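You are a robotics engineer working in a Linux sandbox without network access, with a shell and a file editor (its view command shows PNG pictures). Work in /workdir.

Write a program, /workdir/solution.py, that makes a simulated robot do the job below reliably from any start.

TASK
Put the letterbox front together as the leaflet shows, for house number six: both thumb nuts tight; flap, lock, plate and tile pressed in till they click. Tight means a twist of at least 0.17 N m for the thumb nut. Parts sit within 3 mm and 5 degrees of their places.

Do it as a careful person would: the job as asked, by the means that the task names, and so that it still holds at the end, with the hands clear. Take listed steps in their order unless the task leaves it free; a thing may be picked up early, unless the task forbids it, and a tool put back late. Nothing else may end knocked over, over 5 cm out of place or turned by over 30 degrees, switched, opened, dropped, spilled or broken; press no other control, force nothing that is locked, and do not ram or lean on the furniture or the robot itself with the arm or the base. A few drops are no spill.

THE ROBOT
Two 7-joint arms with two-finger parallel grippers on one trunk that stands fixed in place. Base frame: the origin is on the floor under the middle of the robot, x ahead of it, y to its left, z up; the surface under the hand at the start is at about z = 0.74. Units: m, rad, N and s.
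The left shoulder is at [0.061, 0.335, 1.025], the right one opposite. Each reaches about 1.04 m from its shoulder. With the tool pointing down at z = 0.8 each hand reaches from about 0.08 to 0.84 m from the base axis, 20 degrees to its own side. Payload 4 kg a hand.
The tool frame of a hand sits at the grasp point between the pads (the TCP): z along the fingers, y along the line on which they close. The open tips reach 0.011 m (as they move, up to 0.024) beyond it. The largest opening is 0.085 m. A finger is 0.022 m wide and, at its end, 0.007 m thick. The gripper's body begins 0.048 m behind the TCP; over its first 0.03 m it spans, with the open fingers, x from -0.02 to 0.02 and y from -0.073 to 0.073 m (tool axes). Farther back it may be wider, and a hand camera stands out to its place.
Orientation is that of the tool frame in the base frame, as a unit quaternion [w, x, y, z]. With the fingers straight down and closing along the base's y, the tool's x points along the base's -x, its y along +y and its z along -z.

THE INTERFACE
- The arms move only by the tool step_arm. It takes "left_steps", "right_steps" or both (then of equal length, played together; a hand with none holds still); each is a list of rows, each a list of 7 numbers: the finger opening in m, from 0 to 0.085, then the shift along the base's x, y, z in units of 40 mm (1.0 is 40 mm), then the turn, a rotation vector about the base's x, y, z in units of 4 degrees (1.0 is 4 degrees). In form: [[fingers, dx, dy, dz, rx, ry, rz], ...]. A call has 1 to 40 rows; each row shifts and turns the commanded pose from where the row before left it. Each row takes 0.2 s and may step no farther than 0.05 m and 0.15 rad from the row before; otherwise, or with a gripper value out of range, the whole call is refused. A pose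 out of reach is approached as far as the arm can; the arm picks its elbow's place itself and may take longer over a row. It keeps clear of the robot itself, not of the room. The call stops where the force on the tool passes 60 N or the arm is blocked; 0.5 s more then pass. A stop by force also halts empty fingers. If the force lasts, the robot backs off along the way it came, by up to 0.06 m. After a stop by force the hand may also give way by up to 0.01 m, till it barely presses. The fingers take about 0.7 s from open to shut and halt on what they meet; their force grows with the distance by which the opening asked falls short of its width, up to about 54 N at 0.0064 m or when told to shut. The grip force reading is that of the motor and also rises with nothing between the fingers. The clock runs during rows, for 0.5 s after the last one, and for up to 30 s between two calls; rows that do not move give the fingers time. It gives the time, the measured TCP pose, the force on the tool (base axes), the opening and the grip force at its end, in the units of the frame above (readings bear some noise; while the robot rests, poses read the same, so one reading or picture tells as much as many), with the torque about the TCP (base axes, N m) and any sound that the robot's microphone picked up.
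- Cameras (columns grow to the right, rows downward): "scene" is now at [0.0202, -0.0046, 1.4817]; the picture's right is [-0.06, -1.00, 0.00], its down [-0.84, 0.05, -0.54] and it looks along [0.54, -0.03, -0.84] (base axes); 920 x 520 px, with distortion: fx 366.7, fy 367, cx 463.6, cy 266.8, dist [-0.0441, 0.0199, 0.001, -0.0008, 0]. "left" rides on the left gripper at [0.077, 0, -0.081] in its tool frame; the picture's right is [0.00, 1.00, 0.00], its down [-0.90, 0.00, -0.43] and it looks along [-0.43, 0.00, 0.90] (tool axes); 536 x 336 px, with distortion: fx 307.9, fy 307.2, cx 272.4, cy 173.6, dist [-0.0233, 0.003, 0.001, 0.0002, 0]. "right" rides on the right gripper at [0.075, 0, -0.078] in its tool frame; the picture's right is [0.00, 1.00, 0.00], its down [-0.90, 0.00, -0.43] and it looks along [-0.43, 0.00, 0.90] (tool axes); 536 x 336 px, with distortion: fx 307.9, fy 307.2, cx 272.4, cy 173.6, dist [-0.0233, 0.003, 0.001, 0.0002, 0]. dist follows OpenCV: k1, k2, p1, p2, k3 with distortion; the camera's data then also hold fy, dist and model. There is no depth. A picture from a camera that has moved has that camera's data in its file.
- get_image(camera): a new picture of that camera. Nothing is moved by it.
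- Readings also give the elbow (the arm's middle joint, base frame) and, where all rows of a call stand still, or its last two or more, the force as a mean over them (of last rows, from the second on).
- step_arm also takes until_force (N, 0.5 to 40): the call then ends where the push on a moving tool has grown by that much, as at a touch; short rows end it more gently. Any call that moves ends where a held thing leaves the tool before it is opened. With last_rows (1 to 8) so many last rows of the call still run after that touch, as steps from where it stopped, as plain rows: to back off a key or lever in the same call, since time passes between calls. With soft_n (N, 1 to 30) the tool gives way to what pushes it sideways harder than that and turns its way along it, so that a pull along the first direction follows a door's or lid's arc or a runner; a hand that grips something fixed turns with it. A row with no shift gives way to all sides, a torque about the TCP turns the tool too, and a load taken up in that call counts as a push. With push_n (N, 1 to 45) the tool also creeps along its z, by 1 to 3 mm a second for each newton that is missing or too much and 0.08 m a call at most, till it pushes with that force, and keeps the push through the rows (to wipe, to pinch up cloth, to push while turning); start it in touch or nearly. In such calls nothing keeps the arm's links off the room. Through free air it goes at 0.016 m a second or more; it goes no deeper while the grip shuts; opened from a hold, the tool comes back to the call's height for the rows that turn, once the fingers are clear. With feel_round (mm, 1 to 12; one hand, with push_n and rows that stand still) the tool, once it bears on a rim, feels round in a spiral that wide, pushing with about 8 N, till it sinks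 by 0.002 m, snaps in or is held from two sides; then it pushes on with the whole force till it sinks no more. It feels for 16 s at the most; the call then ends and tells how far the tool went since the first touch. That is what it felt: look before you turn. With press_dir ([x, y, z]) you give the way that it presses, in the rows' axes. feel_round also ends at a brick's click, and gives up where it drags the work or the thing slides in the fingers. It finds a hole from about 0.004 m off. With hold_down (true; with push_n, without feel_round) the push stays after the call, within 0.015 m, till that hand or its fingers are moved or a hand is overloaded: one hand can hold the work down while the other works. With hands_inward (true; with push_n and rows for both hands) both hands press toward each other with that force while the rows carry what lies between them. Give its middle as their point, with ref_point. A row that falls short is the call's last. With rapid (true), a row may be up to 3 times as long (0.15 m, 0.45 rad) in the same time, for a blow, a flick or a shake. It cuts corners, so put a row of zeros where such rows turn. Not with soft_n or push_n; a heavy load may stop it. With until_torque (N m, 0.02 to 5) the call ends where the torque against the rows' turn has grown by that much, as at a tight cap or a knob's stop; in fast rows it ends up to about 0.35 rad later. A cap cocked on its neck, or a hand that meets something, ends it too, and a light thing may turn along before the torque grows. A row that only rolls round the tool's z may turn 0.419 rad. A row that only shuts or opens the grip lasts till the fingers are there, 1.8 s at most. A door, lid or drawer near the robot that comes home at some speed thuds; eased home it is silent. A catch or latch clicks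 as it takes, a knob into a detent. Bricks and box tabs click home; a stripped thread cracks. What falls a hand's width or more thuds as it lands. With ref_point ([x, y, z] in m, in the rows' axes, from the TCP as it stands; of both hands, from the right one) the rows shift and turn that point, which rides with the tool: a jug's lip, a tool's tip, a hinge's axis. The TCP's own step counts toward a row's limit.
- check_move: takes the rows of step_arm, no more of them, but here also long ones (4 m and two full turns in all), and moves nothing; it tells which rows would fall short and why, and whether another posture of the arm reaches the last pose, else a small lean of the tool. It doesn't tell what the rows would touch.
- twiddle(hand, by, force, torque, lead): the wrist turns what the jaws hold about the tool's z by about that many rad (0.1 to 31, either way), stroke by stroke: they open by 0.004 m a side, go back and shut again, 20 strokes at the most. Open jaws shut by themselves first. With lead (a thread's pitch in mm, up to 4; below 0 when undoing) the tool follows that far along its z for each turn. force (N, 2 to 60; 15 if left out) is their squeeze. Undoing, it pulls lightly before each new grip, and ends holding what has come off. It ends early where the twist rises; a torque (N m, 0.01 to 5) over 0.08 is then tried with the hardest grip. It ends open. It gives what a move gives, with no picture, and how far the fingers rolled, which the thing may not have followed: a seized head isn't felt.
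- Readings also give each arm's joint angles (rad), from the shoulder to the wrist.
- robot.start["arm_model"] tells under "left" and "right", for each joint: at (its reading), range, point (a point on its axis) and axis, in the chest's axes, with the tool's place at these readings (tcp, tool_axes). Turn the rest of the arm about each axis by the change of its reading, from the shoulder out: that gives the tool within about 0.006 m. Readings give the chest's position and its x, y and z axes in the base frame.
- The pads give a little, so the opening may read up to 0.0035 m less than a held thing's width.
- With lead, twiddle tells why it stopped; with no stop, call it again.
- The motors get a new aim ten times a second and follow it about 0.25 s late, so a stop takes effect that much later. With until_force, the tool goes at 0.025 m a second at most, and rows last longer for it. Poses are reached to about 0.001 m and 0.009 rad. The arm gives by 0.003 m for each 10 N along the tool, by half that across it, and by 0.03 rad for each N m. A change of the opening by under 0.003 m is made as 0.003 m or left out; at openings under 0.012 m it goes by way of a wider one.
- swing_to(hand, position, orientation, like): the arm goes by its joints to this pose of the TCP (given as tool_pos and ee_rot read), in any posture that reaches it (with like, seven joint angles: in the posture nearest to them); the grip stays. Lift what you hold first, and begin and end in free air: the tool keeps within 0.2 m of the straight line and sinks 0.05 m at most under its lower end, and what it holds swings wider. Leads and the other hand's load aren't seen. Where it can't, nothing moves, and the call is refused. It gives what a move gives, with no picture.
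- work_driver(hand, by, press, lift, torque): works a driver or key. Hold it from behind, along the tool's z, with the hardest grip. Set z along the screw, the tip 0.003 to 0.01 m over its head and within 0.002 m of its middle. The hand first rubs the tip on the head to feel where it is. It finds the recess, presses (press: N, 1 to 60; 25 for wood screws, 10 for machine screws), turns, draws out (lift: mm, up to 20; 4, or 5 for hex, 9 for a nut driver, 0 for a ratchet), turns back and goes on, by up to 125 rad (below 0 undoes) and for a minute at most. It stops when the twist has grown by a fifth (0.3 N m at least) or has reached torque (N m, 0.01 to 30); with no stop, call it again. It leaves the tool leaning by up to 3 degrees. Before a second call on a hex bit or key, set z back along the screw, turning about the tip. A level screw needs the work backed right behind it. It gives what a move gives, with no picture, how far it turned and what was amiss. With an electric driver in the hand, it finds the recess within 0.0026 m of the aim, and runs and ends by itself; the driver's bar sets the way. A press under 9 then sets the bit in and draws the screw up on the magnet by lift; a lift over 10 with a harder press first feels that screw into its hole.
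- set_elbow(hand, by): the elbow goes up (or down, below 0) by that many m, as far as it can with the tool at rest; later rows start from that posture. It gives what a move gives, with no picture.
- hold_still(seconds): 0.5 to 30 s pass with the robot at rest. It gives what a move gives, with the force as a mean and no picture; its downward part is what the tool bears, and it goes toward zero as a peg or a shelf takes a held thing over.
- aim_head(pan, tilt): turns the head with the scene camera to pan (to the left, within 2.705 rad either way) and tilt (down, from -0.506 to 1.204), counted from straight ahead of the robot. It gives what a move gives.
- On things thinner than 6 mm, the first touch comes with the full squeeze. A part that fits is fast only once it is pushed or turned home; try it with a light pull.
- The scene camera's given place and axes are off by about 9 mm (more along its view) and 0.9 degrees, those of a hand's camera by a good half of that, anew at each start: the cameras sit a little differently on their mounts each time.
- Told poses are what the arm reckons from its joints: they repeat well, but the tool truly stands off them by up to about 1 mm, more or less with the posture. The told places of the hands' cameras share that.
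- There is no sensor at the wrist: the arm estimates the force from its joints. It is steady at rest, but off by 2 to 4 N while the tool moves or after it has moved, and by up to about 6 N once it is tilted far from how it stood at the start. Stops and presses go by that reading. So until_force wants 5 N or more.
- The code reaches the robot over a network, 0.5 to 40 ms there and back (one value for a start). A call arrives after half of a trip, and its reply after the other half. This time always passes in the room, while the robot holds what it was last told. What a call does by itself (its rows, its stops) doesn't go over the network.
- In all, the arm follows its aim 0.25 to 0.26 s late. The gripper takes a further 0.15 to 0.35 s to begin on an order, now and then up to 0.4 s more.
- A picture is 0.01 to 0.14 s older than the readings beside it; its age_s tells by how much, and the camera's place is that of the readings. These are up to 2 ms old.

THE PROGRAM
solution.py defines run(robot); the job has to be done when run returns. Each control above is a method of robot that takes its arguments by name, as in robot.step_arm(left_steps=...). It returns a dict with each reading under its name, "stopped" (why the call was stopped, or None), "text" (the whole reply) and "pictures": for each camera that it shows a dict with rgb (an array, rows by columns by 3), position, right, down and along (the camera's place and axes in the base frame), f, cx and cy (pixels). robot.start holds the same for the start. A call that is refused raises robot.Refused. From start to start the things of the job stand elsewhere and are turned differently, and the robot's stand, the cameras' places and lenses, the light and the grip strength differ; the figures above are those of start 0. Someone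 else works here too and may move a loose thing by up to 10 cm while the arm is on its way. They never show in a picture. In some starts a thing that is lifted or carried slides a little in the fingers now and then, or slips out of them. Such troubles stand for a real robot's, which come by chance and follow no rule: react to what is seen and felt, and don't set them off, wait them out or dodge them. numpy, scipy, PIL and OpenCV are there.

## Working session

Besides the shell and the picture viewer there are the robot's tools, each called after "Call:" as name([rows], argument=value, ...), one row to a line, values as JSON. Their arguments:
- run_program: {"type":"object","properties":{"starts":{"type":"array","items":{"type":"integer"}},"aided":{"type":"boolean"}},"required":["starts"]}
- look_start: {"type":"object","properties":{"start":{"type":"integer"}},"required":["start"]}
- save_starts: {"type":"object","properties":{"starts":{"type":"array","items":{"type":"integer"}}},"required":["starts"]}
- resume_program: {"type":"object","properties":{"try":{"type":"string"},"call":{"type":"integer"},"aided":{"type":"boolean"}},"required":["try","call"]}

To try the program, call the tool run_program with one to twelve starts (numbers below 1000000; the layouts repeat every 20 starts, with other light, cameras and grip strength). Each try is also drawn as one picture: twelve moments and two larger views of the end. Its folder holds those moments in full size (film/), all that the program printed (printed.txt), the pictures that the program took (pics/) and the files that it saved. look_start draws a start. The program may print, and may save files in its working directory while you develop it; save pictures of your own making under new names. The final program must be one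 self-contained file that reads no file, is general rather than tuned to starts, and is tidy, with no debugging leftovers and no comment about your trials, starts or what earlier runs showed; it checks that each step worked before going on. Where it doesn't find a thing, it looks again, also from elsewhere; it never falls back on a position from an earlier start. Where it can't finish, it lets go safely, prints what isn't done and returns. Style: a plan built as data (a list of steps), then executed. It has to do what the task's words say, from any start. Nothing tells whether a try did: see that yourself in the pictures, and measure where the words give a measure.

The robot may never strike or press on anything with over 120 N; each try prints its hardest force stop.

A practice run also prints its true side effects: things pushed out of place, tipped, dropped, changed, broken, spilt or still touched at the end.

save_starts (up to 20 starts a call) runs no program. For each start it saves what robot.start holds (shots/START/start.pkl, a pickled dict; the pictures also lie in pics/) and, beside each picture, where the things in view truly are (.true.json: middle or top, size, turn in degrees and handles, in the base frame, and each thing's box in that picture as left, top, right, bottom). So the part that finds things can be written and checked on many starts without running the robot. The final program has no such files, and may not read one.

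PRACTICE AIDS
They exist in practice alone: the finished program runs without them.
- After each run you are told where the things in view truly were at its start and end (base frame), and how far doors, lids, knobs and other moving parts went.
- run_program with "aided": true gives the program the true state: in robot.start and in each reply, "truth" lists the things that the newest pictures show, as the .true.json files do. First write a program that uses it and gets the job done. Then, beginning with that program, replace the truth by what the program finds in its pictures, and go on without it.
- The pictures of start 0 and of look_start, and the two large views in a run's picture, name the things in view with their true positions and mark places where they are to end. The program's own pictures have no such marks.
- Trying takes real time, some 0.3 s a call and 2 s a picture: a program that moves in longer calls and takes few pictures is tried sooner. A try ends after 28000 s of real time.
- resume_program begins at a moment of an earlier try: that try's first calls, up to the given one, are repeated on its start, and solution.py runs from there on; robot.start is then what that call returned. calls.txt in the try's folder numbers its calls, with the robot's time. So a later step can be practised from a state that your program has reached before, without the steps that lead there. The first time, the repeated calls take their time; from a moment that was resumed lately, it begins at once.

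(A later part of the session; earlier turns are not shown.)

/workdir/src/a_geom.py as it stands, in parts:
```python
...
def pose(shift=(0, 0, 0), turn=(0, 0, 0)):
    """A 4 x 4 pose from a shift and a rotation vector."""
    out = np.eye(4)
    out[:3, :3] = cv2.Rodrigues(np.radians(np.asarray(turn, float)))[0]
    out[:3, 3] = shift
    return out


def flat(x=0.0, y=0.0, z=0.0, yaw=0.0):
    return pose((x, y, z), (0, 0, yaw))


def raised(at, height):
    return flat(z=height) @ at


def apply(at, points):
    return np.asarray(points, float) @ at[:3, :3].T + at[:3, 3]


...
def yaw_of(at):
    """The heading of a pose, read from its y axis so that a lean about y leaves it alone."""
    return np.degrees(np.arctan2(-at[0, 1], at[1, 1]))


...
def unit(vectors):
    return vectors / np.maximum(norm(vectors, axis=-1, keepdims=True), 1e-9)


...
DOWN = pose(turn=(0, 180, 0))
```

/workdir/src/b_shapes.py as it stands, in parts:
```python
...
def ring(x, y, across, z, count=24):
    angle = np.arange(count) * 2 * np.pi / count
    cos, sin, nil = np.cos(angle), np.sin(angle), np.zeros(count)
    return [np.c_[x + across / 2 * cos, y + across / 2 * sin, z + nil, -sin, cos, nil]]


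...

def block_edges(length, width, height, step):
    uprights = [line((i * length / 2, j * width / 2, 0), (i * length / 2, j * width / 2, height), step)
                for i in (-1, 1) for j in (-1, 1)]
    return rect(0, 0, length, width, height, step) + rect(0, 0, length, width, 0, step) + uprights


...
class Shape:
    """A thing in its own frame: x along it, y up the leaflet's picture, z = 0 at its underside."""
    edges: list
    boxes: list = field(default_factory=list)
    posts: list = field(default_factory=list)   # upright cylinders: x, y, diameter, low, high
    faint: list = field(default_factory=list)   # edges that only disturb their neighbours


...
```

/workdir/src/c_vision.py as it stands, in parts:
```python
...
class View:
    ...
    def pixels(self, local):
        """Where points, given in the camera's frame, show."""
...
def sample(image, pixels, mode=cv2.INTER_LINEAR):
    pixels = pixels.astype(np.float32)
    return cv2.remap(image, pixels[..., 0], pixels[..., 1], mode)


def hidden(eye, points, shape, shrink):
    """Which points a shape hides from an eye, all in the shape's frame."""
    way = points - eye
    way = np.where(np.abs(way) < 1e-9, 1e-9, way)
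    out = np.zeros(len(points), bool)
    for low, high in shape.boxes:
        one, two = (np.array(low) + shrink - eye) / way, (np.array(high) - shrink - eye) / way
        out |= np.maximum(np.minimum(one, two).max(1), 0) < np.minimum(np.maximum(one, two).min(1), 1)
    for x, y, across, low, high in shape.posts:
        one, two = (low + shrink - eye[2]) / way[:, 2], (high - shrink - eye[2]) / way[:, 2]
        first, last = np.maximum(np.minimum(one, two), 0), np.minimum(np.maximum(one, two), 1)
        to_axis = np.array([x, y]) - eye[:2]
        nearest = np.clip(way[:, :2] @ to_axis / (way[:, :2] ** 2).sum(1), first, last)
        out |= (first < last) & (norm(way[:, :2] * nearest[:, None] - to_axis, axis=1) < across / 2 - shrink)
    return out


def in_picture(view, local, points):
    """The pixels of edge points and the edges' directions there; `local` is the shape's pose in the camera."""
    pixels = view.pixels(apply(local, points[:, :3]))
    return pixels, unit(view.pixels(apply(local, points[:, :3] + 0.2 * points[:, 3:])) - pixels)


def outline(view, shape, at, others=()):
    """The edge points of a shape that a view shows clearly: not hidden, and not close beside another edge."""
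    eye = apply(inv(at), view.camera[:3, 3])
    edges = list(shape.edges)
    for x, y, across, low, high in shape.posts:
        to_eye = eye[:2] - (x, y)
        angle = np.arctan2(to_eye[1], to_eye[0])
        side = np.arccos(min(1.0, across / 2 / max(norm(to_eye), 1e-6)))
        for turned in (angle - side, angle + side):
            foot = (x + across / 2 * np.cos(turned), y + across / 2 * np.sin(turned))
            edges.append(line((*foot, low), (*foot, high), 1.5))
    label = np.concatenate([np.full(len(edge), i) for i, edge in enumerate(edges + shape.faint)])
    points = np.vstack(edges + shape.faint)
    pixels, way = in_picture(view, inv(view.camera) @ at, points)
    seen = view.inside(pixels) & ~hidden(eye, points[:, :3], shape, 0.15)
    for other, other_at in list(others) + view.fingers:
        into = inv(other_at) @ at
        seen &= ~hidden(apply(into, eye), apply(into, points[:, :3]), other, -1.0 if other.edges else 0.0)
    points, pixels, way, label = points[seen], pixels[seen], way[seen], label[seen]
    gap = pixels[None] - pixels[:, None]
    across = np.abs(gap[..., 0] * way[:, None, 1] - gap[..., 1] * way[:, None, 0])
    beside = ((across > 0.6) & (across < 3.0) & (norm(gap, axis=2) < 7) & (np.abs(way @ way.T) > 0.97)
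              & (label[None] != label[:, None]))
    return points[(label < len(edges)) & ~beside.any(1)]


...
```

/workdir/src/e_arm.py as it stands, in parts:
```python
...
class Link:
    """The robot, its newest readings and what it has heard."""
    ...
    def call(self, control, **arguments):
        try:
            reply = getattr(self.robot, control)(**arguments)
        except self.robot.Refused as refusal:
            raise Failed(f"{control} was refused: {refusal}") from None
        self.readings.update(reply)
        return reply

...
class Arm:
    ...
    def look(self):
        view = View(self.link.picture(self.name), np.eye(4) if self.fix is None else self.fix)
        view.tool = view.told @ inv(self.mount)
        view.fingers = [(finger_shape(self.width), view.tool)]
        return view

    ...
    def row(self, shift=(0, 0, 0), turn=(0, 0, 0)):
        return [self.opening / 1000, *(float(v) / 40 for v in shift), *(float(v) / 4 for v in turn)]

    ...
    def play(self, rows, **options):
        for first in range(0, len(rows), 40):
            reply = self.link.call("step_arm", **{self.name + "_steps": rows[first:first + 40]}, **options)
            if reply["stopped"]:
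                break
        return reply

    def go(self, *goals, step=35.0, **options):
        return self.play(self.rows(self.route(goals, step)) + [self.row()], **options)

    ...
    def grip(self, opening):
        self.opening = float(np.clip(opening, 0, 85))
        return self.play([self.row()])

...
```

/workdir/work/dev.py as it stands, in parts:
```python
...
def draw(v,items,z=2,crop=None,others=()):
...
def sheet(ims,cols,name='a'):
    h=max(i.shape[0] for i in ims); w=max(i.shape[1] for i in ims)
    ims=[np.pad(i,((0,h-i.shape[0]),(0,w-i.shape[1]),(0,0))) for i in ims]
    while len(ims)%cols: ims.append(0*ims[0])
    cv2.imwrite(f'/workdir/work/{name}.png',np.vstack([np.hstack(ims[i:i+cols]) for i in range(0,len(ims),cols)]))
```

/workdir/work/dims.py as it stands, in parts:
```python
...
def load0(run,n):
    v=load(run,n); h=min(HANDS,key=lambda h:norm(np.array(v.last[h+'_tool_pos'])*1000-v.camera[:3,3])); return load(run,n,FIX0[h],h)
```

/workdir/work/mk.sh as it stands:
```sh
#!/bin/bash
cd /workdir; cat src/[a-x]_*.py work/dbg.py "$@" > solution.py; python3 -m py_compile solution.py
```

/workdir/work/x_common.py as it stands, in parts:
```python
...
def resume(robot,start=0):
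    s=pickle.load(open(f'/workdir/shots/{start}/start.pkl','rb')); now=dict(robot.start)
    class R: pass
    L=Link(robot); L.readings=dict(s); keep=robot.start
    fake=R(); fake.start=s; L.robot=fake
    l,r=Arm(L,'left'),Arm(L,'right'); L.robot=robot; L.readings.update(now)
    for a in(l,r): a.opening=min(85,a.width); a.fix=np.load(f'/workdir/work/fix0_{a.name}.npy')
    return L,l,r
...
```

```bash
cd /workdir && grep -v "^left_\|^right_\|^chest" runs/010_start0/printed.txt | cut -c1-230
```

```text
  [1] 261.3 step_arm r  [ 493.6  -103.1   811.9     0.57    0.06  -11.82] F [-0.4, -0.1, 0.4] w 34.1 
j7 [-0.15  1.08 -1.2   1.65  1.08  1.2   1.62] [ 0.09 -0.06 -0.03]
  [2] 262.6 step_arm r  [ 493.6  -103.1   811.9     0.46    0.05  -11.82] F [-0.5, 0.2, 0.4] w 24.7 
15.6 [ 0.04 -0.1   0.01]
  [3] 266.8 step_arm r {'until_torque': 0.15} [ 493.3  -103.4   810.4     0.22    0.54   67.67] F [1.7, -2.6, 0.0] w 24.4 
[ 1.06  0.91  1.01  1.69 -0.87  1.06 -1.72] [ 0.04  0.16 -0.08] None
  [4] 267.9 step_arm r  [ 493.1  -102.3   811.4     0.32    0.06   68.24] F [0.7, 0.6, 0.7] w 34.1 
  [5] picture right
[([0.534, -0.02, 0.757], -93.0), ([0.494, -0.103, 0.796], 89.0), ([0.421, -0.267, 0.75], -100.0)]
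  [6] 272.2 step_arm r  [ 493.6  -102.3   811.8     0.44    0.16  -11.82] F [0.3, 1.4, 0.1] w 34.1 
j7 [-0.09  0.98 -1.03  1.65  0.93  1.07  1.71] [-0.06 -0.11 -0.04]
  [7] 273.5 step_arm r  [ 493.6  -102.6   810.7     0.33    0.15  -11.82] F [-0.1, 1.3, -0.2] w 24.4 
16.0 [-0.12 -0.04  0.01]
  [8] 279.0 step_arm r {'until_torque': 0.15} [ 493.3  -103.2   809.4     0.22    0.13   68.24] F [0.6, 0.5, 0.0] w 23.9 
[ 1.06  0.91  1.01  1.7  -0.88  1.06 -1.7 ] [-0.06  0.    0.05] None
  [9] 280.8 step_arm r  [ 493.3  -103.3   809.3     0.22    0.13   68.24] F [1.6, 1.1, -0.7] w 34.3 
  [10] picture right
[([0.534, -0.02, 0.757], -94.0), ([0.494, -0.103, 0.796], 172.0), ([0.421, -0.267, 0.75], -100.0)]
  [11] 285.2 step_arm r  [ 493.5  -103.5   809.4     0.56    0.17  -11.93] F [0.6, 1.8, -0.7] w 34.3 
j7 [-0.1   0.99 -1.04  1.66  0.95  1.08  1.7 ] [-0.09  0.14 -0.06]
  [12] 286.5 step_arm r  [ 493.4  -102.7   809.5     0.56    0.17  -11.93] F [1.1, 1.2, 0.4] w 24.7 
16.0 [0.03 0.09 0.09]
  [13] 290.8 step_arm r {'until_torque': 0.15} [ 493.7  -102.3   807.7     0.35    0.32   67.98] F [2.9, 1.3, 1.2] w 23.9 
[ 1.14  1.04  1.23  1.7  -1.04  1.22 -1.6 ] [-0.12  0.08 -0.12] None
  [14] 291.9 step_arm r  [ 493.6  -103.2   808.9     0.19    0.29   67.98] F [1.2, 1.2, 0.5] w 34.3 
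  [15] picture right
[([0.534, -0.02, 0.757], -94.0), ([0.494, -0.103, 0.795], -99.0), ([0.421, -0.267, 0.75], -100.0)]
  [16] 296.3 step_arm r  [ 494.   -102.9   808.7     0.56    0.17  -11.93] F [1.0, 0.1, -1.0] w 34.3 
j7 [-0.13  1.06 -1.15  1.65  1.04  1.16  1.64] [-0.11 -0.06  0.  ]
  [17] 297.4 step_arm r  [ 493.8  -102.8   808.5     0.56    0.17  -11.93] F [0.9, 0.5, -1.0] w 24.7 
15.7 [-0.16 -0.06 -0.03]
  [18] 303.5 step_arm r {'until_torque': 0.15} [ 493.7  -103.    807.4     0.32    0.06   67.82] F [1.6, 2.0, 1.8] w 24.4 
[ 1.06  0.92  1.01  1.7  -0.88  1.06 -1.71] [-0.12  0.33 -0.02] None
  [19] 304.6 step_arm r  [ 493.7  -103.2   806.8     0.13    0.19   67.98] F [1.9, 1.2, -0.1] w 34.3 
  [20] picture right
[([0.534, -0.02, 0.757], -94.0), ([0.494, -0.104, 0.794], -9.0), ([0.421, -0.267, 0.75], -100.0)]
  [21] 308.9 step_arm r  [ 494.   -102.8   807.4     0.46    0.05  -11.71] F [-0.6, -0.1, 2.3] w 34.3 
j7 [-0.1   1.01 -1.07  1.65  0.98  1.1   1.68] [-0.16 -0.02 -0.04]
  [22] 310.2 step_arm r  [ 493.8  -102.9   808.4     0.46    0.05  -11.59] F [-1.0, 0.6, 1.9] w 24.7 
16.0 [-0.18 -0.07 -0.12]
  [23] 311.3 step_arm r {'until_torque': 0.15} [ 493.9  -102.9   808.3     0.18    0.45  -46.77] F [0.0, 1.1, 2.3] w 24.4 ['stopped in row 3 (right hand): the torque grew by the amount asked; the commanded pose is now the measured
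[ 0.08  0.82 -0.66  1.66  0.61  0.88  1.34] [-0.05  0.12  0.01] stopped in row 3 (right hand): the torque grew by the amount asked; the commanded pose is now the measured one
  [24] 312.4 step_arm r  [ 494.6  -102.9   808.1     0.18    0.45  -46.31] F [0.8, 0.7, 0.8] w 33.5 
  [25] picture right
[([0.534, -0.02, 0.757], -94.0), ([0.495, -0.104, 0.794], -35.0), ([0.421, -0.267, 0.75], -100.0)]
  [26] 313.5 step_arm r  [ 495.   -103.4   808.5     0.32    0.49  -91.95] F [0.1, 1.5, -1.2] w 33.5 
  [27] 325.3 twiddle r {'by': 8, 'force': 20, 'torque': 0.22, 'lead': 1.0} [ 494.3  -103.2   808.     -0.02    0.49  -94.78] F [0.4, 1.3, 0.5] w 37.2 ['fingers rolled: 0.017', 'strokes: 2', 'stopped: the twist at the wrist rose to
time_s: 325.3
head pan, tilt: [-0.061, 1.002]
fingers rolled: 0.017
strokes: 2
stopped: the twist at the wrist rose to the torque asked for
  [28] picture right
[([0.534, -0.02, 0.757], -93.0), ([0.495, -0.104, 0.794], -44.0), ([0.421, -0.267, 0.75], -100.0)]
```

```bash
cd /workdir && cat > work/x3.py <<'E'
def tz(L): return [(t['centre'],t['yaw']) for t in L.call('get_image',camera='right').get('truth',[]) if t['name'] in('thumb nut','letterbox frame')][:2]
def run(robot):
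    L,l,r=resume(robot); r.opening=37; Link.verbose=False
    def mz(): 
        rr=L.call('hold_still',seconds=0.5); return rr['right_ft_torque'][2], round(yaw_of(r.tool),1)
    print('open',[mz() for _ in range(4)])
    for a in (3,3,-3,-3,-3,-3,3,3): r.play([r.row(turn=(0,0,a))]); print('free',a,mz())
    r.grip(0); print('shut',mz(),mz(),tz(L))
    for k in range(16):
        r.play([r.row(turn=(0,0,-2.5))]); print(k,mz(),mz(),tz(L))
    r.grip(37); print(mz(),tz(L))
E
work/mk.sh work/x_common.py work/x3.py
```

```text
(no output)
```

Call:
resume_program(try="010_start0", call=162, aided=true)

```text
start 0: the program ran to its end; ended at 392 s after 91 calls; force stops 0; side effects: none; picture: runs/011_start0/film.png
truly, at the start (base frame, m): letterbox frame middle [0.534, -0.02, 0.757], turned -93.0 degrees; letterbox hatch middle [0.602, 0.293, 0.753], turned -75.0 degrees; face panel middle [0.402, 0.253, 0.756], turned -117.0 degrees; slot flap middle [0.345, -0.045, 0.75], turned -82.0 degrees; thumb nut middle [0.429, -0.189, 0.75], turned -31.0 degrees; thumb nut middle [0.421, -0.267, 0.75], turned -100.0 degrees; lock barrel middle [0.316, -0.252, 0.751], turned -99.0 degrees; mail plate middle [0.722, -0.261, 0.747], turned -40.0 degrees; number tile middle [0.504, -0.238, 0.747], turned -43.0 degrees; letterbox leaflet middle [0.804, 0.112, 0.873], turned -93.0 degrees; panel rest middle [0.402, 0.253, 0.746], turned -117.0 degrees; boxwood sprig middle [0.521, 0.5, 0.815], turned -90.0 degrees; boxwood sprig middle [0.601, 0.5, 0.815], turned -90.0 degrees
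truly, at the end (base frame, m): letterbox frame middle [0.534, -0.02, 0.757], turned -93.0 degrees; letterbox hatch middle [0.512, -0.019, 0.779], turned -94.0 degrees; face panel middle [0.5, -0.018, 0.78], turned -93.0 degrees; slot flap middle [0.592, -0.024, 0.777], turned -93.0 degrees; thumb nut middle [0.494, -0.104, 0.794], turned -52.0 degrees; thumb nut middle [0.421, -0.267, 0.75], turned -100.0 degrees; lock barrel middle [0.316, -0.252, 0.751], turned -99.0 degrees; mail plate middle [0.722, -0.261, 0.747], turned -40.0 degrees; number tile middle [0.504, -0.238, 0.747], turned -43.0 degrees; boxwood sprig middle [0.521, 0.5, 0.815], turned -90.0 degrees; boxwood sprig middle [0.521, 0.58, 0.815], turned -90.0 degrees; pot lid middle [0.395, 0.54, 0.762], turned -90.0 degrees; boxwood sprig middle [0.601, 0.5, 0.815], turned -90.0 degrees; boxwood sprig middle [0.601, 0.58, 0.815], turned -90.0 degrees; brass pot middle [0.395, 0.69, 0.771], turned -90.0 degrees; sprig block middle [0.56, 0.54, 0.76], turned -90.0 degrees
, np.float64(-94.8)) [([0.534, -0.02, 0.757], -93.0), ([0.495, -0.104, 0.794], -44.0)]
  [28] picture right
0 (0.44, np.float64(-96.6)) (0.39, np.float64(-96.8)) [([0.534, -0.02, 0.757], -93.0), ([0.494, -0.104, 0.794], -46.0)]
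  [32] picture right
1 (0.21, np.float64(-99.0)) (0.4, np.float64(-99.2)) [([0.534, -0.02, 0.757], -93.0), ([0.494, -0.104, 0.794], -46.0)]
  [36] picture right
2 (0.37, np.float64(-101.8)) (0.02, np.float64(-101.9)) [([0.534, -0.02, 0.757], -93.0), ([0.494, -0.104, 0.794], -47.0)]
  [40] picture right
3 (-0.01, np.float64(-104.5)) (0.18, np.float64(-104.5)) [([0.534, -0.02, 0.757], -93.0), ([0.494, -0.104, 0.794], -47.0)]
  [44] picture right
4 (0.27, np.float64(-107.0)) (0.22, np.float64(-107.0)) [([0.534, -0.02, 0.757], -93.0), ([0.494, -0.104, 0.794], -47.0)]
  [48] picture right
5 (0.04, np.float64(-109.5)) (0.07, np.float64(-109.8)) [([0.534, -0.02, 0.757], -93.0), ([0.494, -0.104, 0.794], -47.0)]
  [52] picture right
6 (0.21, np.float64(-112.2)) (0.18, np.float64(-112.2)) [([0.534, -0.02, 0.757], -93.0), ([0.494, -0.104, 0.794], -47.0)]
  [56] picture right
7 (-0.2, np.float64(-114.9)) (-0.02, np.float64(-114.9)) [([0.534, -0.02, 0.757], -93.0), ([0.494, -0.104, 0.794], -47.0)]
  [60] picture right
8 (-0.02, np.float64(-117.3)) (-0.14, np.float64(-117.5)) [([0.534, -0.02, 0.757], -93.0), ([0.494, -0.104, 0.794], -47.0)]
  [64] picture right
9 (-0.11, np.float64(-119.5)) (-0.12, np.float64(-119.7)) [([0.534, -0.02, 0.757], -93.0), ([0.494, -0.104, 0.794], -47.0)]
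  [68] picture right
10 (-0.23, np.float64(-122.1)) (-0.04, np.float64(-122.2)) [([0.534, -0.02, 0.757], -93.0), ([0.494, -0.104, 0.794], -47.0)]
  [72] picture right
11 (0.12, np.float64(-124.3)) (0.28, np.float64(-124.5)) [([0.534, -0.02, 0.757], -93.0), ([0.494, -0.104, 0.794], -47.0)]
  [76] picture right
12 (0.21, np.float64(-126.6)) (0.17, np.float64(-126.7)) [([0.534, -0.02, 0.757], -93.0), ([0.494, -0.104, 0.794], -48.0)]
  [80] picture right
13 (0.33, np.float64(-129.2)) (0.19, np.float64(-129.3)) [([0.534, -0.02, 0.757], -93.0), ([0.494, -0.104, 0.794], -49.0)]
  [84] picture right
14 (0.44, np.float64(-131.4)) (0.46, np.float64(-131.5)) [([0.534, -0.02, 0.757], -93.0), ([0.494, -0.104, 0.794], -51.0)]
  [88] picture right
15 (0.43, np.float64(-134.1)) (-0.01, np.float64(-134.2)) [([0.534, -0.02, 0.757], -93.0), ([0.494, -0.104, 0.794], -52.0)]
  [91] picture right
(-0.09, np.float64(-134.7)) [([0.534, -0.02, 0.757], -93.0), ([0.494, -0.104, 0.794], -52.0)]
```

```bash
cd /workdir && grep -v "picture" runs/011_start0/printed.txt | sed 's/np.float64//g' | cut -c1-200
```

```text
open [(-0.1, (-94.8)), (-0.12, (-94.8)), (-0.11, (-94.8)), (-0.1, (-94.8))]
free 3 (-0.09, (-91.8))
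free 3 (-0.1, (-88.5))
free -3 (-0.15, (-91.7))
free -3 (0.05, (-94.9))
free -3 (-0.01, (-97.5))
free -3 (-0.1, (-100.9))
free 3 (-0.03, (-97.7))
free 3 (-0.08, (-94.9))
shut (0.1, (-94.8)) (-0.06, (-94.8)) [([0.534, -0.02, 0.757], -93.0), ([0.495, -0.104, 0.794], -44.0)]
0 (0.44, (-96.6)) (0.39, (-96.8)) [([0.534, -0.02, 0.757], -93.0), ([0.494, -0.104, 0.794], -46.0)]
1 (0.21, (-99.0)) (0.4, (-99.2)) [([0.534, -0.02, 0.757], -93.0), ([0.494, -0.104, 0.794], -46.0)]
2 (0.37, (-101.8)) (0.02, (-101.9)) [([0.534, -0.02, 0.757], -93.0), ([0.494, -0.104, 0.794], -47.0)]
3 (-0.01, (-104.5)) (0.18, (-104.5)) [([0.534, -0.02, 0.757], -93.0), ([0.494, -0.104, 0.794], -47.0)]
4 (0.27, (-107.0)) (0.22, (-107.0)) [([0.534, -0.02, 0.757], -93.0), ([0.494, -0.104, 0.794], -47.0)]
5 (0.04, (-109.5)) (0.07, (-109.8)) [([0.534, -0.02, 0.757], -93.0), ([0.494, -0.104, 0.794], -47.0)]
6 (0.21, (-112.2)) (0.18, (-112.2)) [([0.534, -0.02, 0.757], -93.0), ([0.494, -0.104, 0.794], -47.0)]
7 (-0.2, (-114.9)) (-0.02, (-114.9)) [([0.534, -0.02, 0.757], -93.0), ([0.494, -0.104, 0.794], -47.0)]
8 (-0.02, (-117.3)) (-0.14, (-117.5)) [([0.534, -0.02, 0.757], -93.0), ([0.494, -0.104, 0.794], -47.0)]
9 (-0.11, (-119.5)) (-0.12, (-119.7)) [([0.534, -0.02, 0.757], -93.0), ([0.494, -0.104, 0.794], -47.0)]
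10 (-0.23, (-122.1)) (-0.04, (-122.2)) [([0.534, -0.02, 0.757], -93.0), ([0.494, -0.104, 0.794], -47.0)]
11 (0.12, (-124.3)) (0.28, (-124.5)) [([0.534, -0.02, 0.757], -93.0), ([0.494, -0.104, 0.794], -47.0)]
12 (0.21, (-126.6)) (0.17, (-126.7)) [([0.534, -0.02, 0.757], -93.0), ([0.494, -0.104, 0.794], -48.0)]
13 (0.33, (-129.2)) (0.19, (-129.3)) [([0.534, -0.02, 0.757], -93.0), ([0.494, -0.104, 0.794], -49.0)]
14 (0.44, (-131.4)) (0.46, (-131.5)) [([0.534, -0.02, 0.757], -93.0), ([0.494, -0.104, 0.794], -51.0)]
15 (0.43, (-134.1)) (-0.01, (-134.2)) [([0.534, -0.02, 0.757], -93.0), ([0.494, -0.104, 0.794], -52.0)]
(-0.09, (-134.7)) [([0.534, -0.02, 0.757], -93.0), ([0.494, -0.104, 0.794], -52.0)]
```

```bash
cd /workdir && cat > work/x3.py <<'E'
def run(robot):
    L,l,r=resume(robot); r.opening=85
    r.go(raised(r.tool,100))
    for yaw,h,fw in ((-99,70,20),(-144,70,0),(171,70,20),(126,70,0),(171,50,-20)):
        r.go(flat(316,-252,751+h,yaw)@DOWN@pose((fw,0,0))); r.look()
E
work/mk.sh work/x_common.py work/x3.py
```

```text
(no output)
```

Call:
resume_program(try="010_start0", call=162)

```text
start 0: the program ran to its end; ended at 337 s after 11 calls; force stops 0; side effects: none; picture: runs/012_start0/film.png
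truly, at the start (base frame, m): letterbox frame middle [0.534, -0.02, 0.757], turned -93.0 degrees; letterbox hatch middle [0.602, 0.293, 0.753], turned -75.0 degrees; face panel middle [0.402, 0.253, 0.756], turned -117.0 degrees; slot flap middle [0.345, -0.045, 0.75], turned -82.0 degrees; thumb nut middle [0.429, -0.189, 0.75], turned -31.0 degrees; thumb nut middle [0.421, -0.267, 0.75], turned -100.0 degrees; lock barrel middle [0.316, -0.252, 0.751], turned -99.0 degrees; mail plate middle [0.722, -0.261, 0.747], turned -40.0 degrees; number tile middle [0.504, -0.238, 0.747], turned -43.0 degrees; letterbox leaflet middle [0.804, 0.112, 0.873], turned -93.0 degrees; panel rest middle [0.402, 0.253, 0.746], turned -117.0 degrees; boxwood sprig middle [0.521, 0.5, 0.815], turned -90.0 degrees; boxwood sprig middle [0.601, 0.5, 0.815], turned -90.0 degrees
truly, at the end (base frame, m): letterbox frame middle [0.534, -0.02, 0.757], turned -93.0 degrees; letterbox hatch middle [0.512, -0.019, 0.779], turned -93.0 degrees; face panel middle [0.5, -0.017, 0.78], turned -93.0 degrees; slot flap middle [0.592, -0.024, 0.777], turned -93.0 degrees; thumb nut middle [0.495, -0.104, 0.794], turned -44.0 degrees; thumb nut middle [0.421, -0.267, 0.75], turned -100.0 degrees; lock barrel middle [0.316, -0.252, 0.751], turned -99.0 degrees; mail plate middle [0.722, -0.261, 0.747], turned -40.0 degrees; number tile middle [0.504, -0.238, 0.747], turned -43.0 degrees; boxwood sprig middle [0.521, 0.5, 0.815], turned -90.0 degrees; boxwood sprig middle [0.521, 0.58, 0.815], turned -90.0 degrees; pot lid middle [0.395, 0.54, 0.762], turned -90.0 degrees; boxwood sprig middle [0.601, 0.5, 0.815], turned -90.0 degrees; boxwood sprig middle [0.601, 0.58, 0.815], turned -90.0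 degrees; brass pot middle [0.395, 0.69, 0.771], turned -90.0 degrees; sprig block middle [0.56, 0.54, 0.76], turned -90.0 degrees
  [1] 326.6 step_arm r  [ 494.2  -103.4   908.2     0.06    0.57  -94.94] F [0.3, 1.3, -0.2] w 85.3 
  [2] 328.7 step_arm r  [ 319.2  -231.8   821.1     0.15    0.17  -98.44] F [0.5, 0.8, -0.2] w 85.3 
  [3] picture right
  [4] 330.8 step_arm r  [ 315.5  -251.9   820.3    -0.43   -0.22 -144.25] F [1.5, 1.4, 0.9] w 85.3 
  [5] picture right
  [6] 332.7 step_arm r  [ 335.7  -255.6   820.9     0.47   -0.08  170.94] F [0.8, 1.2, 0.3] w 85.3 
  [7] picture right
  [8] 334.6 step_arm r  [ 315.7  -252.    821.1    -0.26   -0.    125.9 ] F [1.4, 1.2, -0.5] w 85.3 
  [9] picture right
  [10] 336.7 step_arm r  [ 295.8  -249.3   800.9     0.      0.    170.94] F [0.7, 1.2, 0.1] w 85.3 
  [11] picture right
```

```bash
cd /workdir && cat > work/t6.py <<'E'
exec(open('/workdir/work/dims.py').read())
views=[load0('012','p%03d'%n) for n in (3,5,7,9,11)]+[load0('003','lock_obl')]
sheet([draw(v,[],z=6,crop=((316,-252,751),45)) for v in views],3)
E
python3 work/t6.py
```

```text
(no output)
```

View /workdir/work/a.png

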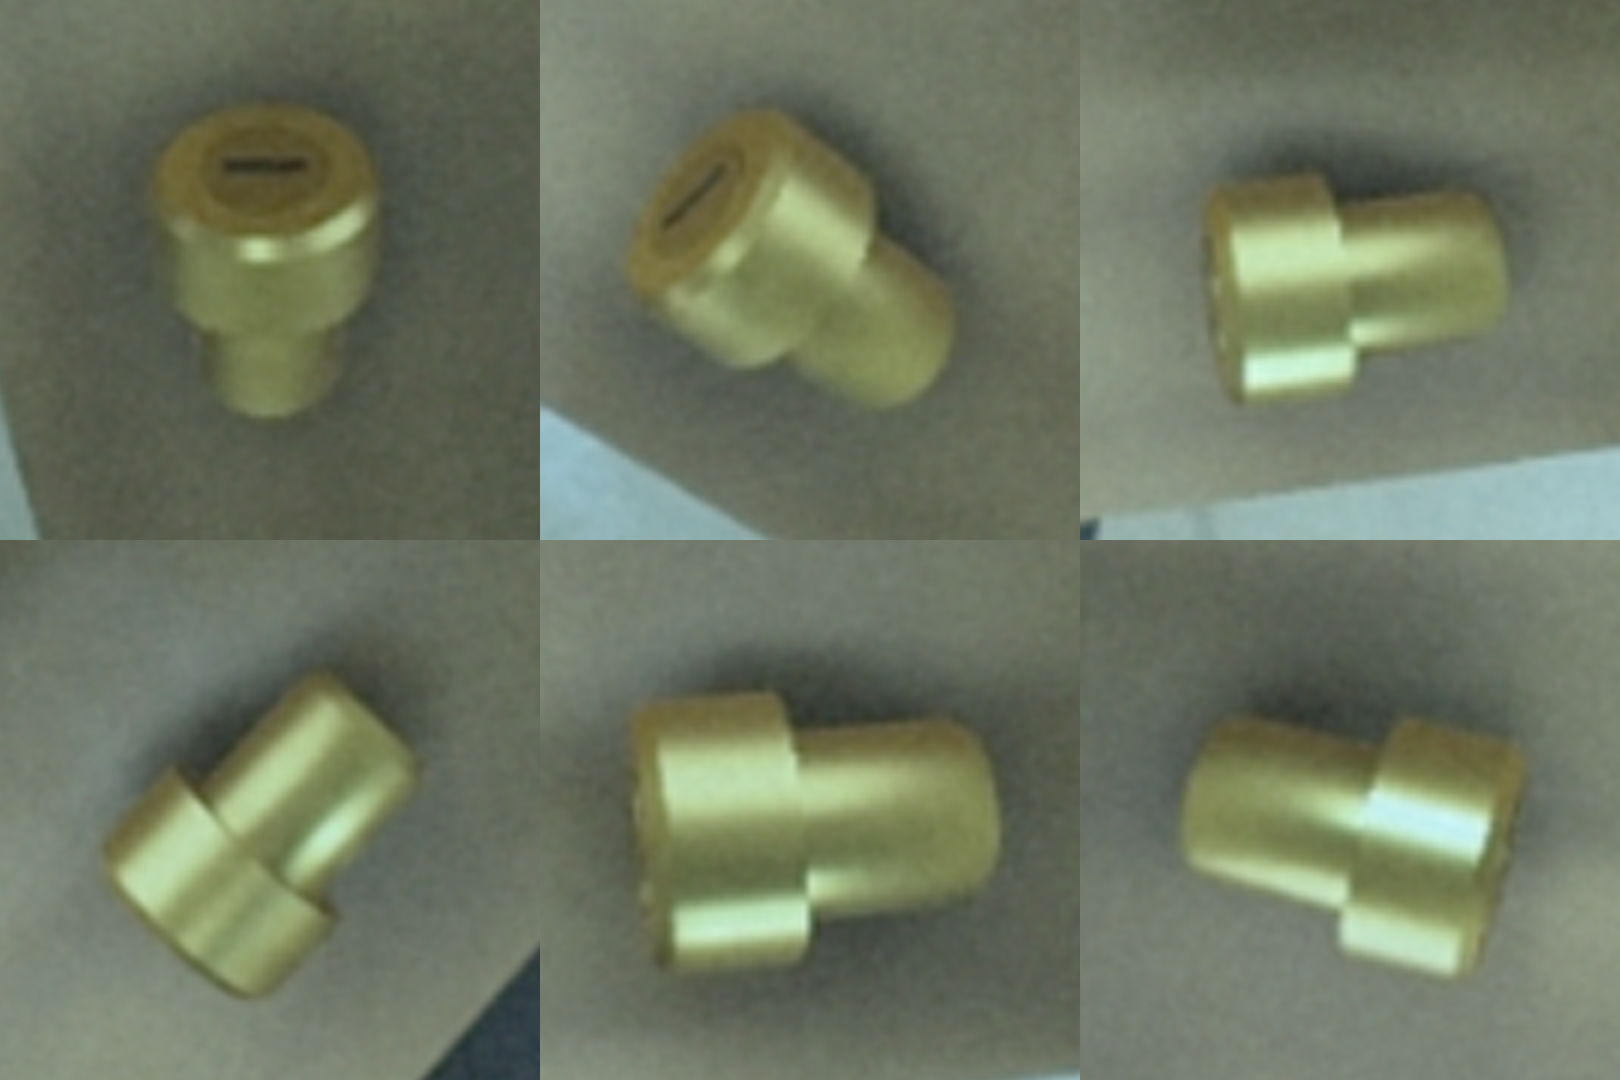

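```bash
cd /workdir && python3 - <<'E'
p='src/b_shapes.py'; s=open(p).read()
s=s.replace('''def block_edges(''','''def turned(*profile):
    """Points all over a convex body that is round about z; `profile` lists diameters with their heights."""
    return np.vstack([ring(0, 0, across, z, 48)[0][:, :3] for across, z in profile])


def block_edges(''')
s=s.replace('''    edges: list
''','''    edges: list = field(default_factory=list)
    bodies: list = field(default_factory=list)  # convex bodies that show only their outline
''')
open(p,'w').write(s)
p='src/c_vision.py'; s=open(p).read()
old=s[s.index('    for x, y, across, low, high in shape.posts:\n        to_eye'):s.index('    label = np.concatenate([np.full(len(edge)')]
s=s.replace(old,'''    if shape.bodies:
        edges.append(silhouette(view, inv(view.camera) @ at, shape.bodies))
''')
s=s.replace('''def outline(view''','''def silhouette(view, local, bodies):
    """Edge points round the joint outline of convex bodies."""
    clouds = [view.pixels(apply(local, body)).astype(np.float32) for body in bodies]
    orders = [cv2.convexHull(cloud, returnPoints=False)[:, 0] for cloud in clouds]
    out = []
    for body, cloud, order in zip(bodies, clouds, orders):
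        loop = np.r_[order, order[0]]
        length = np.r_[0, np.cumsum(norm(np.diff(cloud[loop], axis=0), axis=1))]
        before, here, after = (
            np.stack([np.interp(np.linspace(0, length[-1], 48, endpoint=False) + offset, length[:-1], axis,
                                period=max(length[-1], 1e-6)) for axis in body[order].T], 1) for offset in (-1, 0, 1))
        rest = [other[hull] for other, hull in zip(clouds, orders) if other is not cloud]
        free = [all(cv2.pointPolygonTest(hull, tuple(pixel), True) < -1.5 for hull in rest)
                for pixel in view.pixels(apply(local, here))]
        out.append(np.hstack([here, unit(after - before)])[free])
    return np.vstack(out)


def outline(view''')
open(p,'w').write(s)
E
cat > work/t6.py <<'E'
exec(open('/workdir/work/dims.py').read())
from scipy.optimize import minimize
def cost(views,S,at,tone=None):
    tot=0;n=0
    for v in views:
        P=outline(v,S,at); px,way=in_picture(v,inv(v.camera)@at,P); nm=np.c_[-way[:,1],way[:,0]]
        g=norm(sample(v.tone,(px+.7*nm)[None])[0]-sample(v.tone,(px-.7*nm)[None])[0],axis=1); tot+=(g/(g+15)).sum(); n+=len(g)
    return -tot/n
def lock(d):
    D,H,d2,Ln,f,f2=d
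    return [turned((D,Ln-H),(D,Ln-f),(D-.6*f,Ln-.3*f),(D-2*f,Ln)),turned((d2-2*f2,0),(d2-.6*f2,.3*f2),(d2,f2),(d2,Ln-H))]
views=[load0('012','p%03d'%n) for n in (3,5,7,9,11)]+[load0('003','lock_obl')]
def mk(x): 
    lies=pose((0,0,x[9]),(0,-x[10],0))@flat(z=-14.5)
    return Shape(bodies=[apply(lies,b) for b in lock(x[:6])]),flat(x[6],x[7],740,x[8])
x=np.array([23,13,16,29,2,2,316,-252,-99,11,77.])
for it in range(2):
    x=minimize(lambda x:cost(views,*mk(x)),x,method='Powell',options=dict(direc=np.eye(11)*.5,xtol=.02,ftol=1e-4)).x; print(x,cost(views,*mk(x)))
ims=[draw(v,[mk(x)],z=5,crop=((316,-252,751),40)) for v in views[:4]]
print(min(b[:,2].min() for b in mk(x)[0].bodies),[b[:,2].min() for b in mk(x)[0].bodies])
views=[load0('008','p%03d'%n) for n in (2,4)]+[load0('003','nut_obl'),load0('003','nut_top')]
def mk(x): return Shape(bodies=[turned((x[0]-1,0),(x[0],.5),(x[0],x[1]),(x[2],x[3]),(x[4],20))]),flat(x[5],x[6],740)
x=np.array([24.4,15,21,18.5,12,429,-188.5])
for it in range(2):
    x=minimize(lambda x:cost(views,*mk(x)),x,method='Powell',options=dict(direc=np.eye(7)*.3,xtol=.02,ftol=1e-4)).x; print(x,cost(views,*mk(x)))
ims+=[draw(v,[mk(x)],z=5,crop=((429,-189,751),40)) for v in views]
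v=load0('008','p020'); ims.append(draw(v,[],z=5,crop=((494,-103,797),40)))
v=load0('008','p010'); ims.append(draw(v,[],z=5,crop=(apply(v.tool,(0,0,12)),40)))
v=load0('005','p070'); ims.append(draw(v,[],z=5,crop=((429,-189,751),40)))
v=load0('008','p007'); ims.append(draw(v,[mk(x)],z=5,crop=((429,-189,751),40)))
sheet(ims,4)
E
time python3 work/t6.py
```

```text
[  20.77   12.65   14.19   29.14    2.16    1.62  315.9  -251.92  -98.94   11.19   77.08] -0.59073263
[  20.77   12.65   14.19   29.14    2.16    1.62  315.9  -251.92  -98.94   11.19   77.07] -0.59073263
1.3936360027267085 [np.float64(1.517619564292831), np.float64(1.3936360027267085)]
[   0.8    15.     22.88   18.15   12.    429.84 -188.68] -0.6488471
[   0.83   15.     22.88   18.15   12.    429.84 -188.68] -0.6488742
real	0m8.181s
user	0m8.181s
sys	0m0.208s
```

View /workdir/work/a.png

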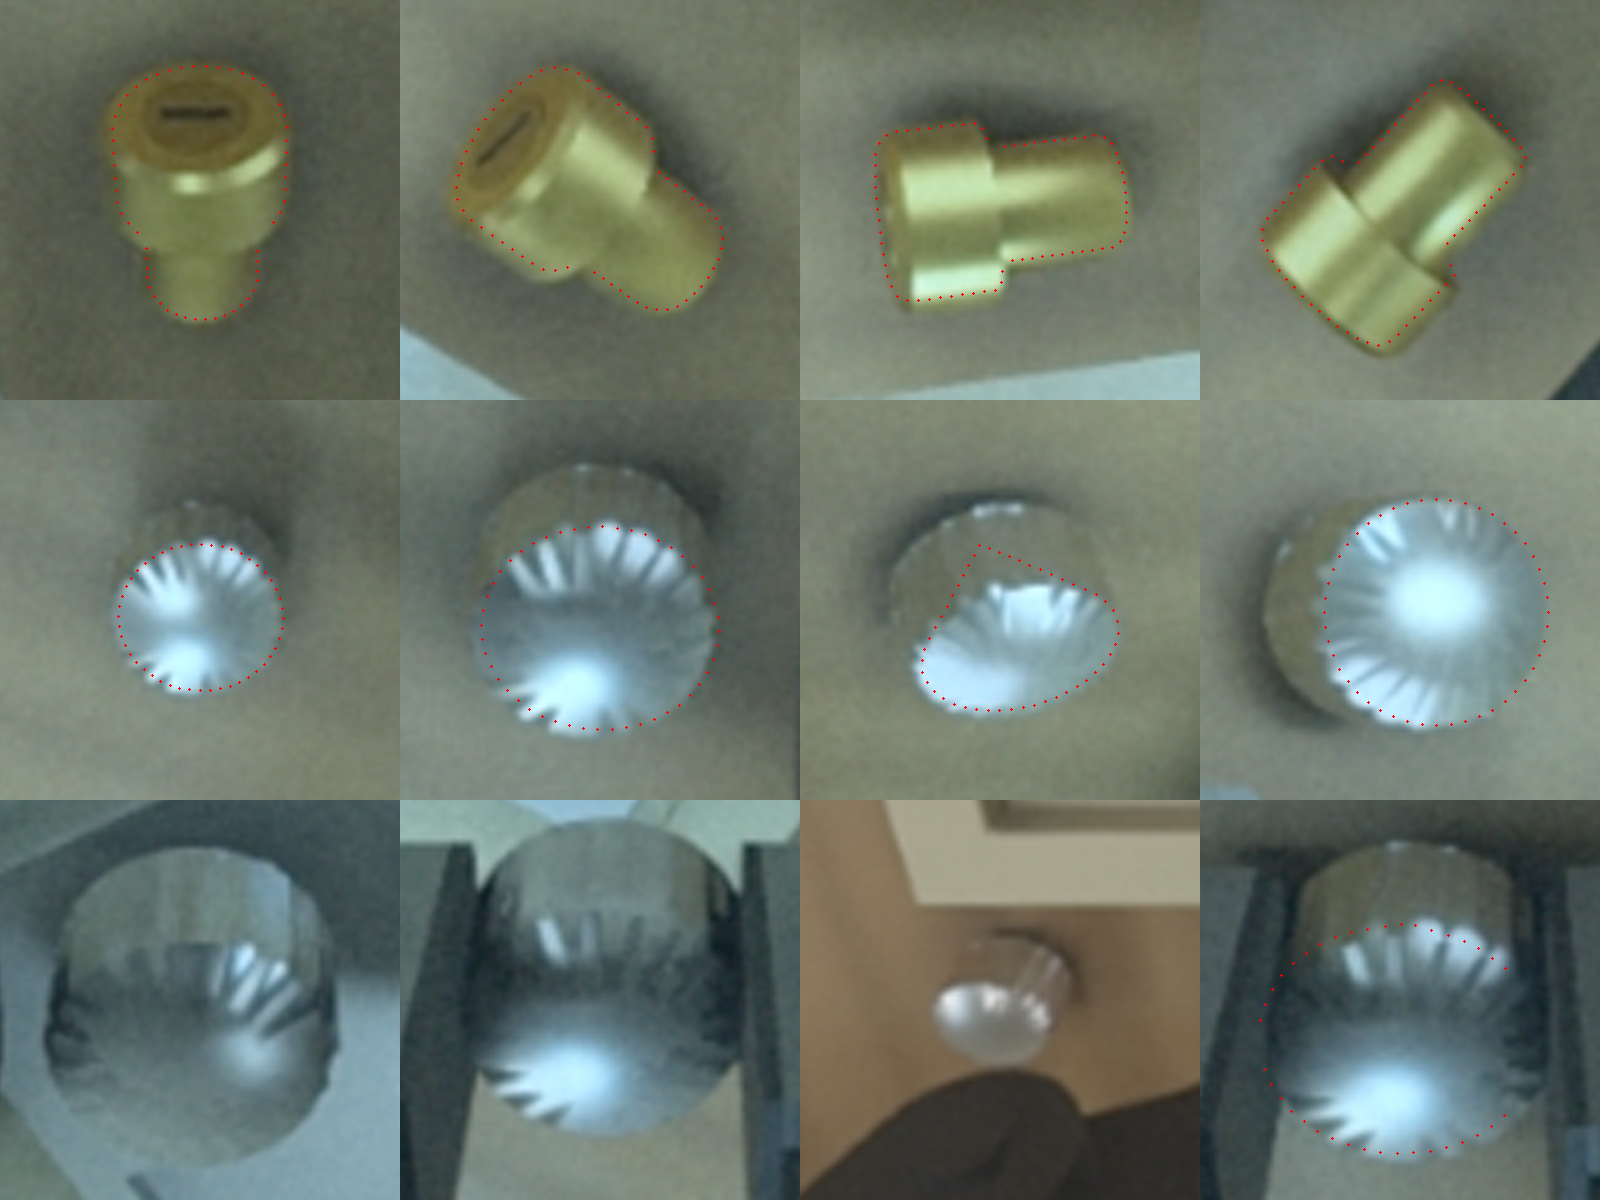

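```bash
cd /workdir && python3 - <<'E'
s=open('work/t6.py').read()
s=s.replace("def cost(","""def hue(v):
    b=cv2.GaussianBlur(v.rgb/v.rgb.mean((0,1)),(0,0),.7)+.1; l=np.log(b); v.tone=(200*(l-l.mean(2,keepdims=True))).astype(np.float32); v.rgb=np.clip(110+2*v.tone,0,255); return v
_l=load0
load0=lambda *a: hue(_l(*a))
def cost(""")
s=s.replace("def mk(x): return Shape(bodies=[turned((x[0]-1,0),(x[0],.5),(x[0],x[1]),(x[2],x[3]),(x[4],20))]),flat(x[5],x[6],740)","def mk(x): return Shape(bodies=[turned((x[0],x[1]),(x[2],18.5),(12,20))]),flat(x[5],x[6],740)")
open('work/t6.py','w').write(s)
E
time python3 work/t6.py
```

```text
[  22.15   12.43   15.6    29.09    1.38    2.99  315.96 -252.29  -97.67   12.89   78.48] -0.58712447
[  22.15   12.43   15.6    29.09    1.38    2.99  315.96 -252.29  -97.67   12.89   78.48] -0.58713365
2.4735089982488203 [np.float64(2.4735089982488203), np.float64(2.951853117087115)]
[  24.28   18.04   21.     18.5    12.    430.07 -188.99] -0.49324355
[  24.28   18.04   21.     18.5    12.    430.07 -188.99] -0.49327564
real	0m8.105s
user	0m8.048s
sys	0m0.272s
```

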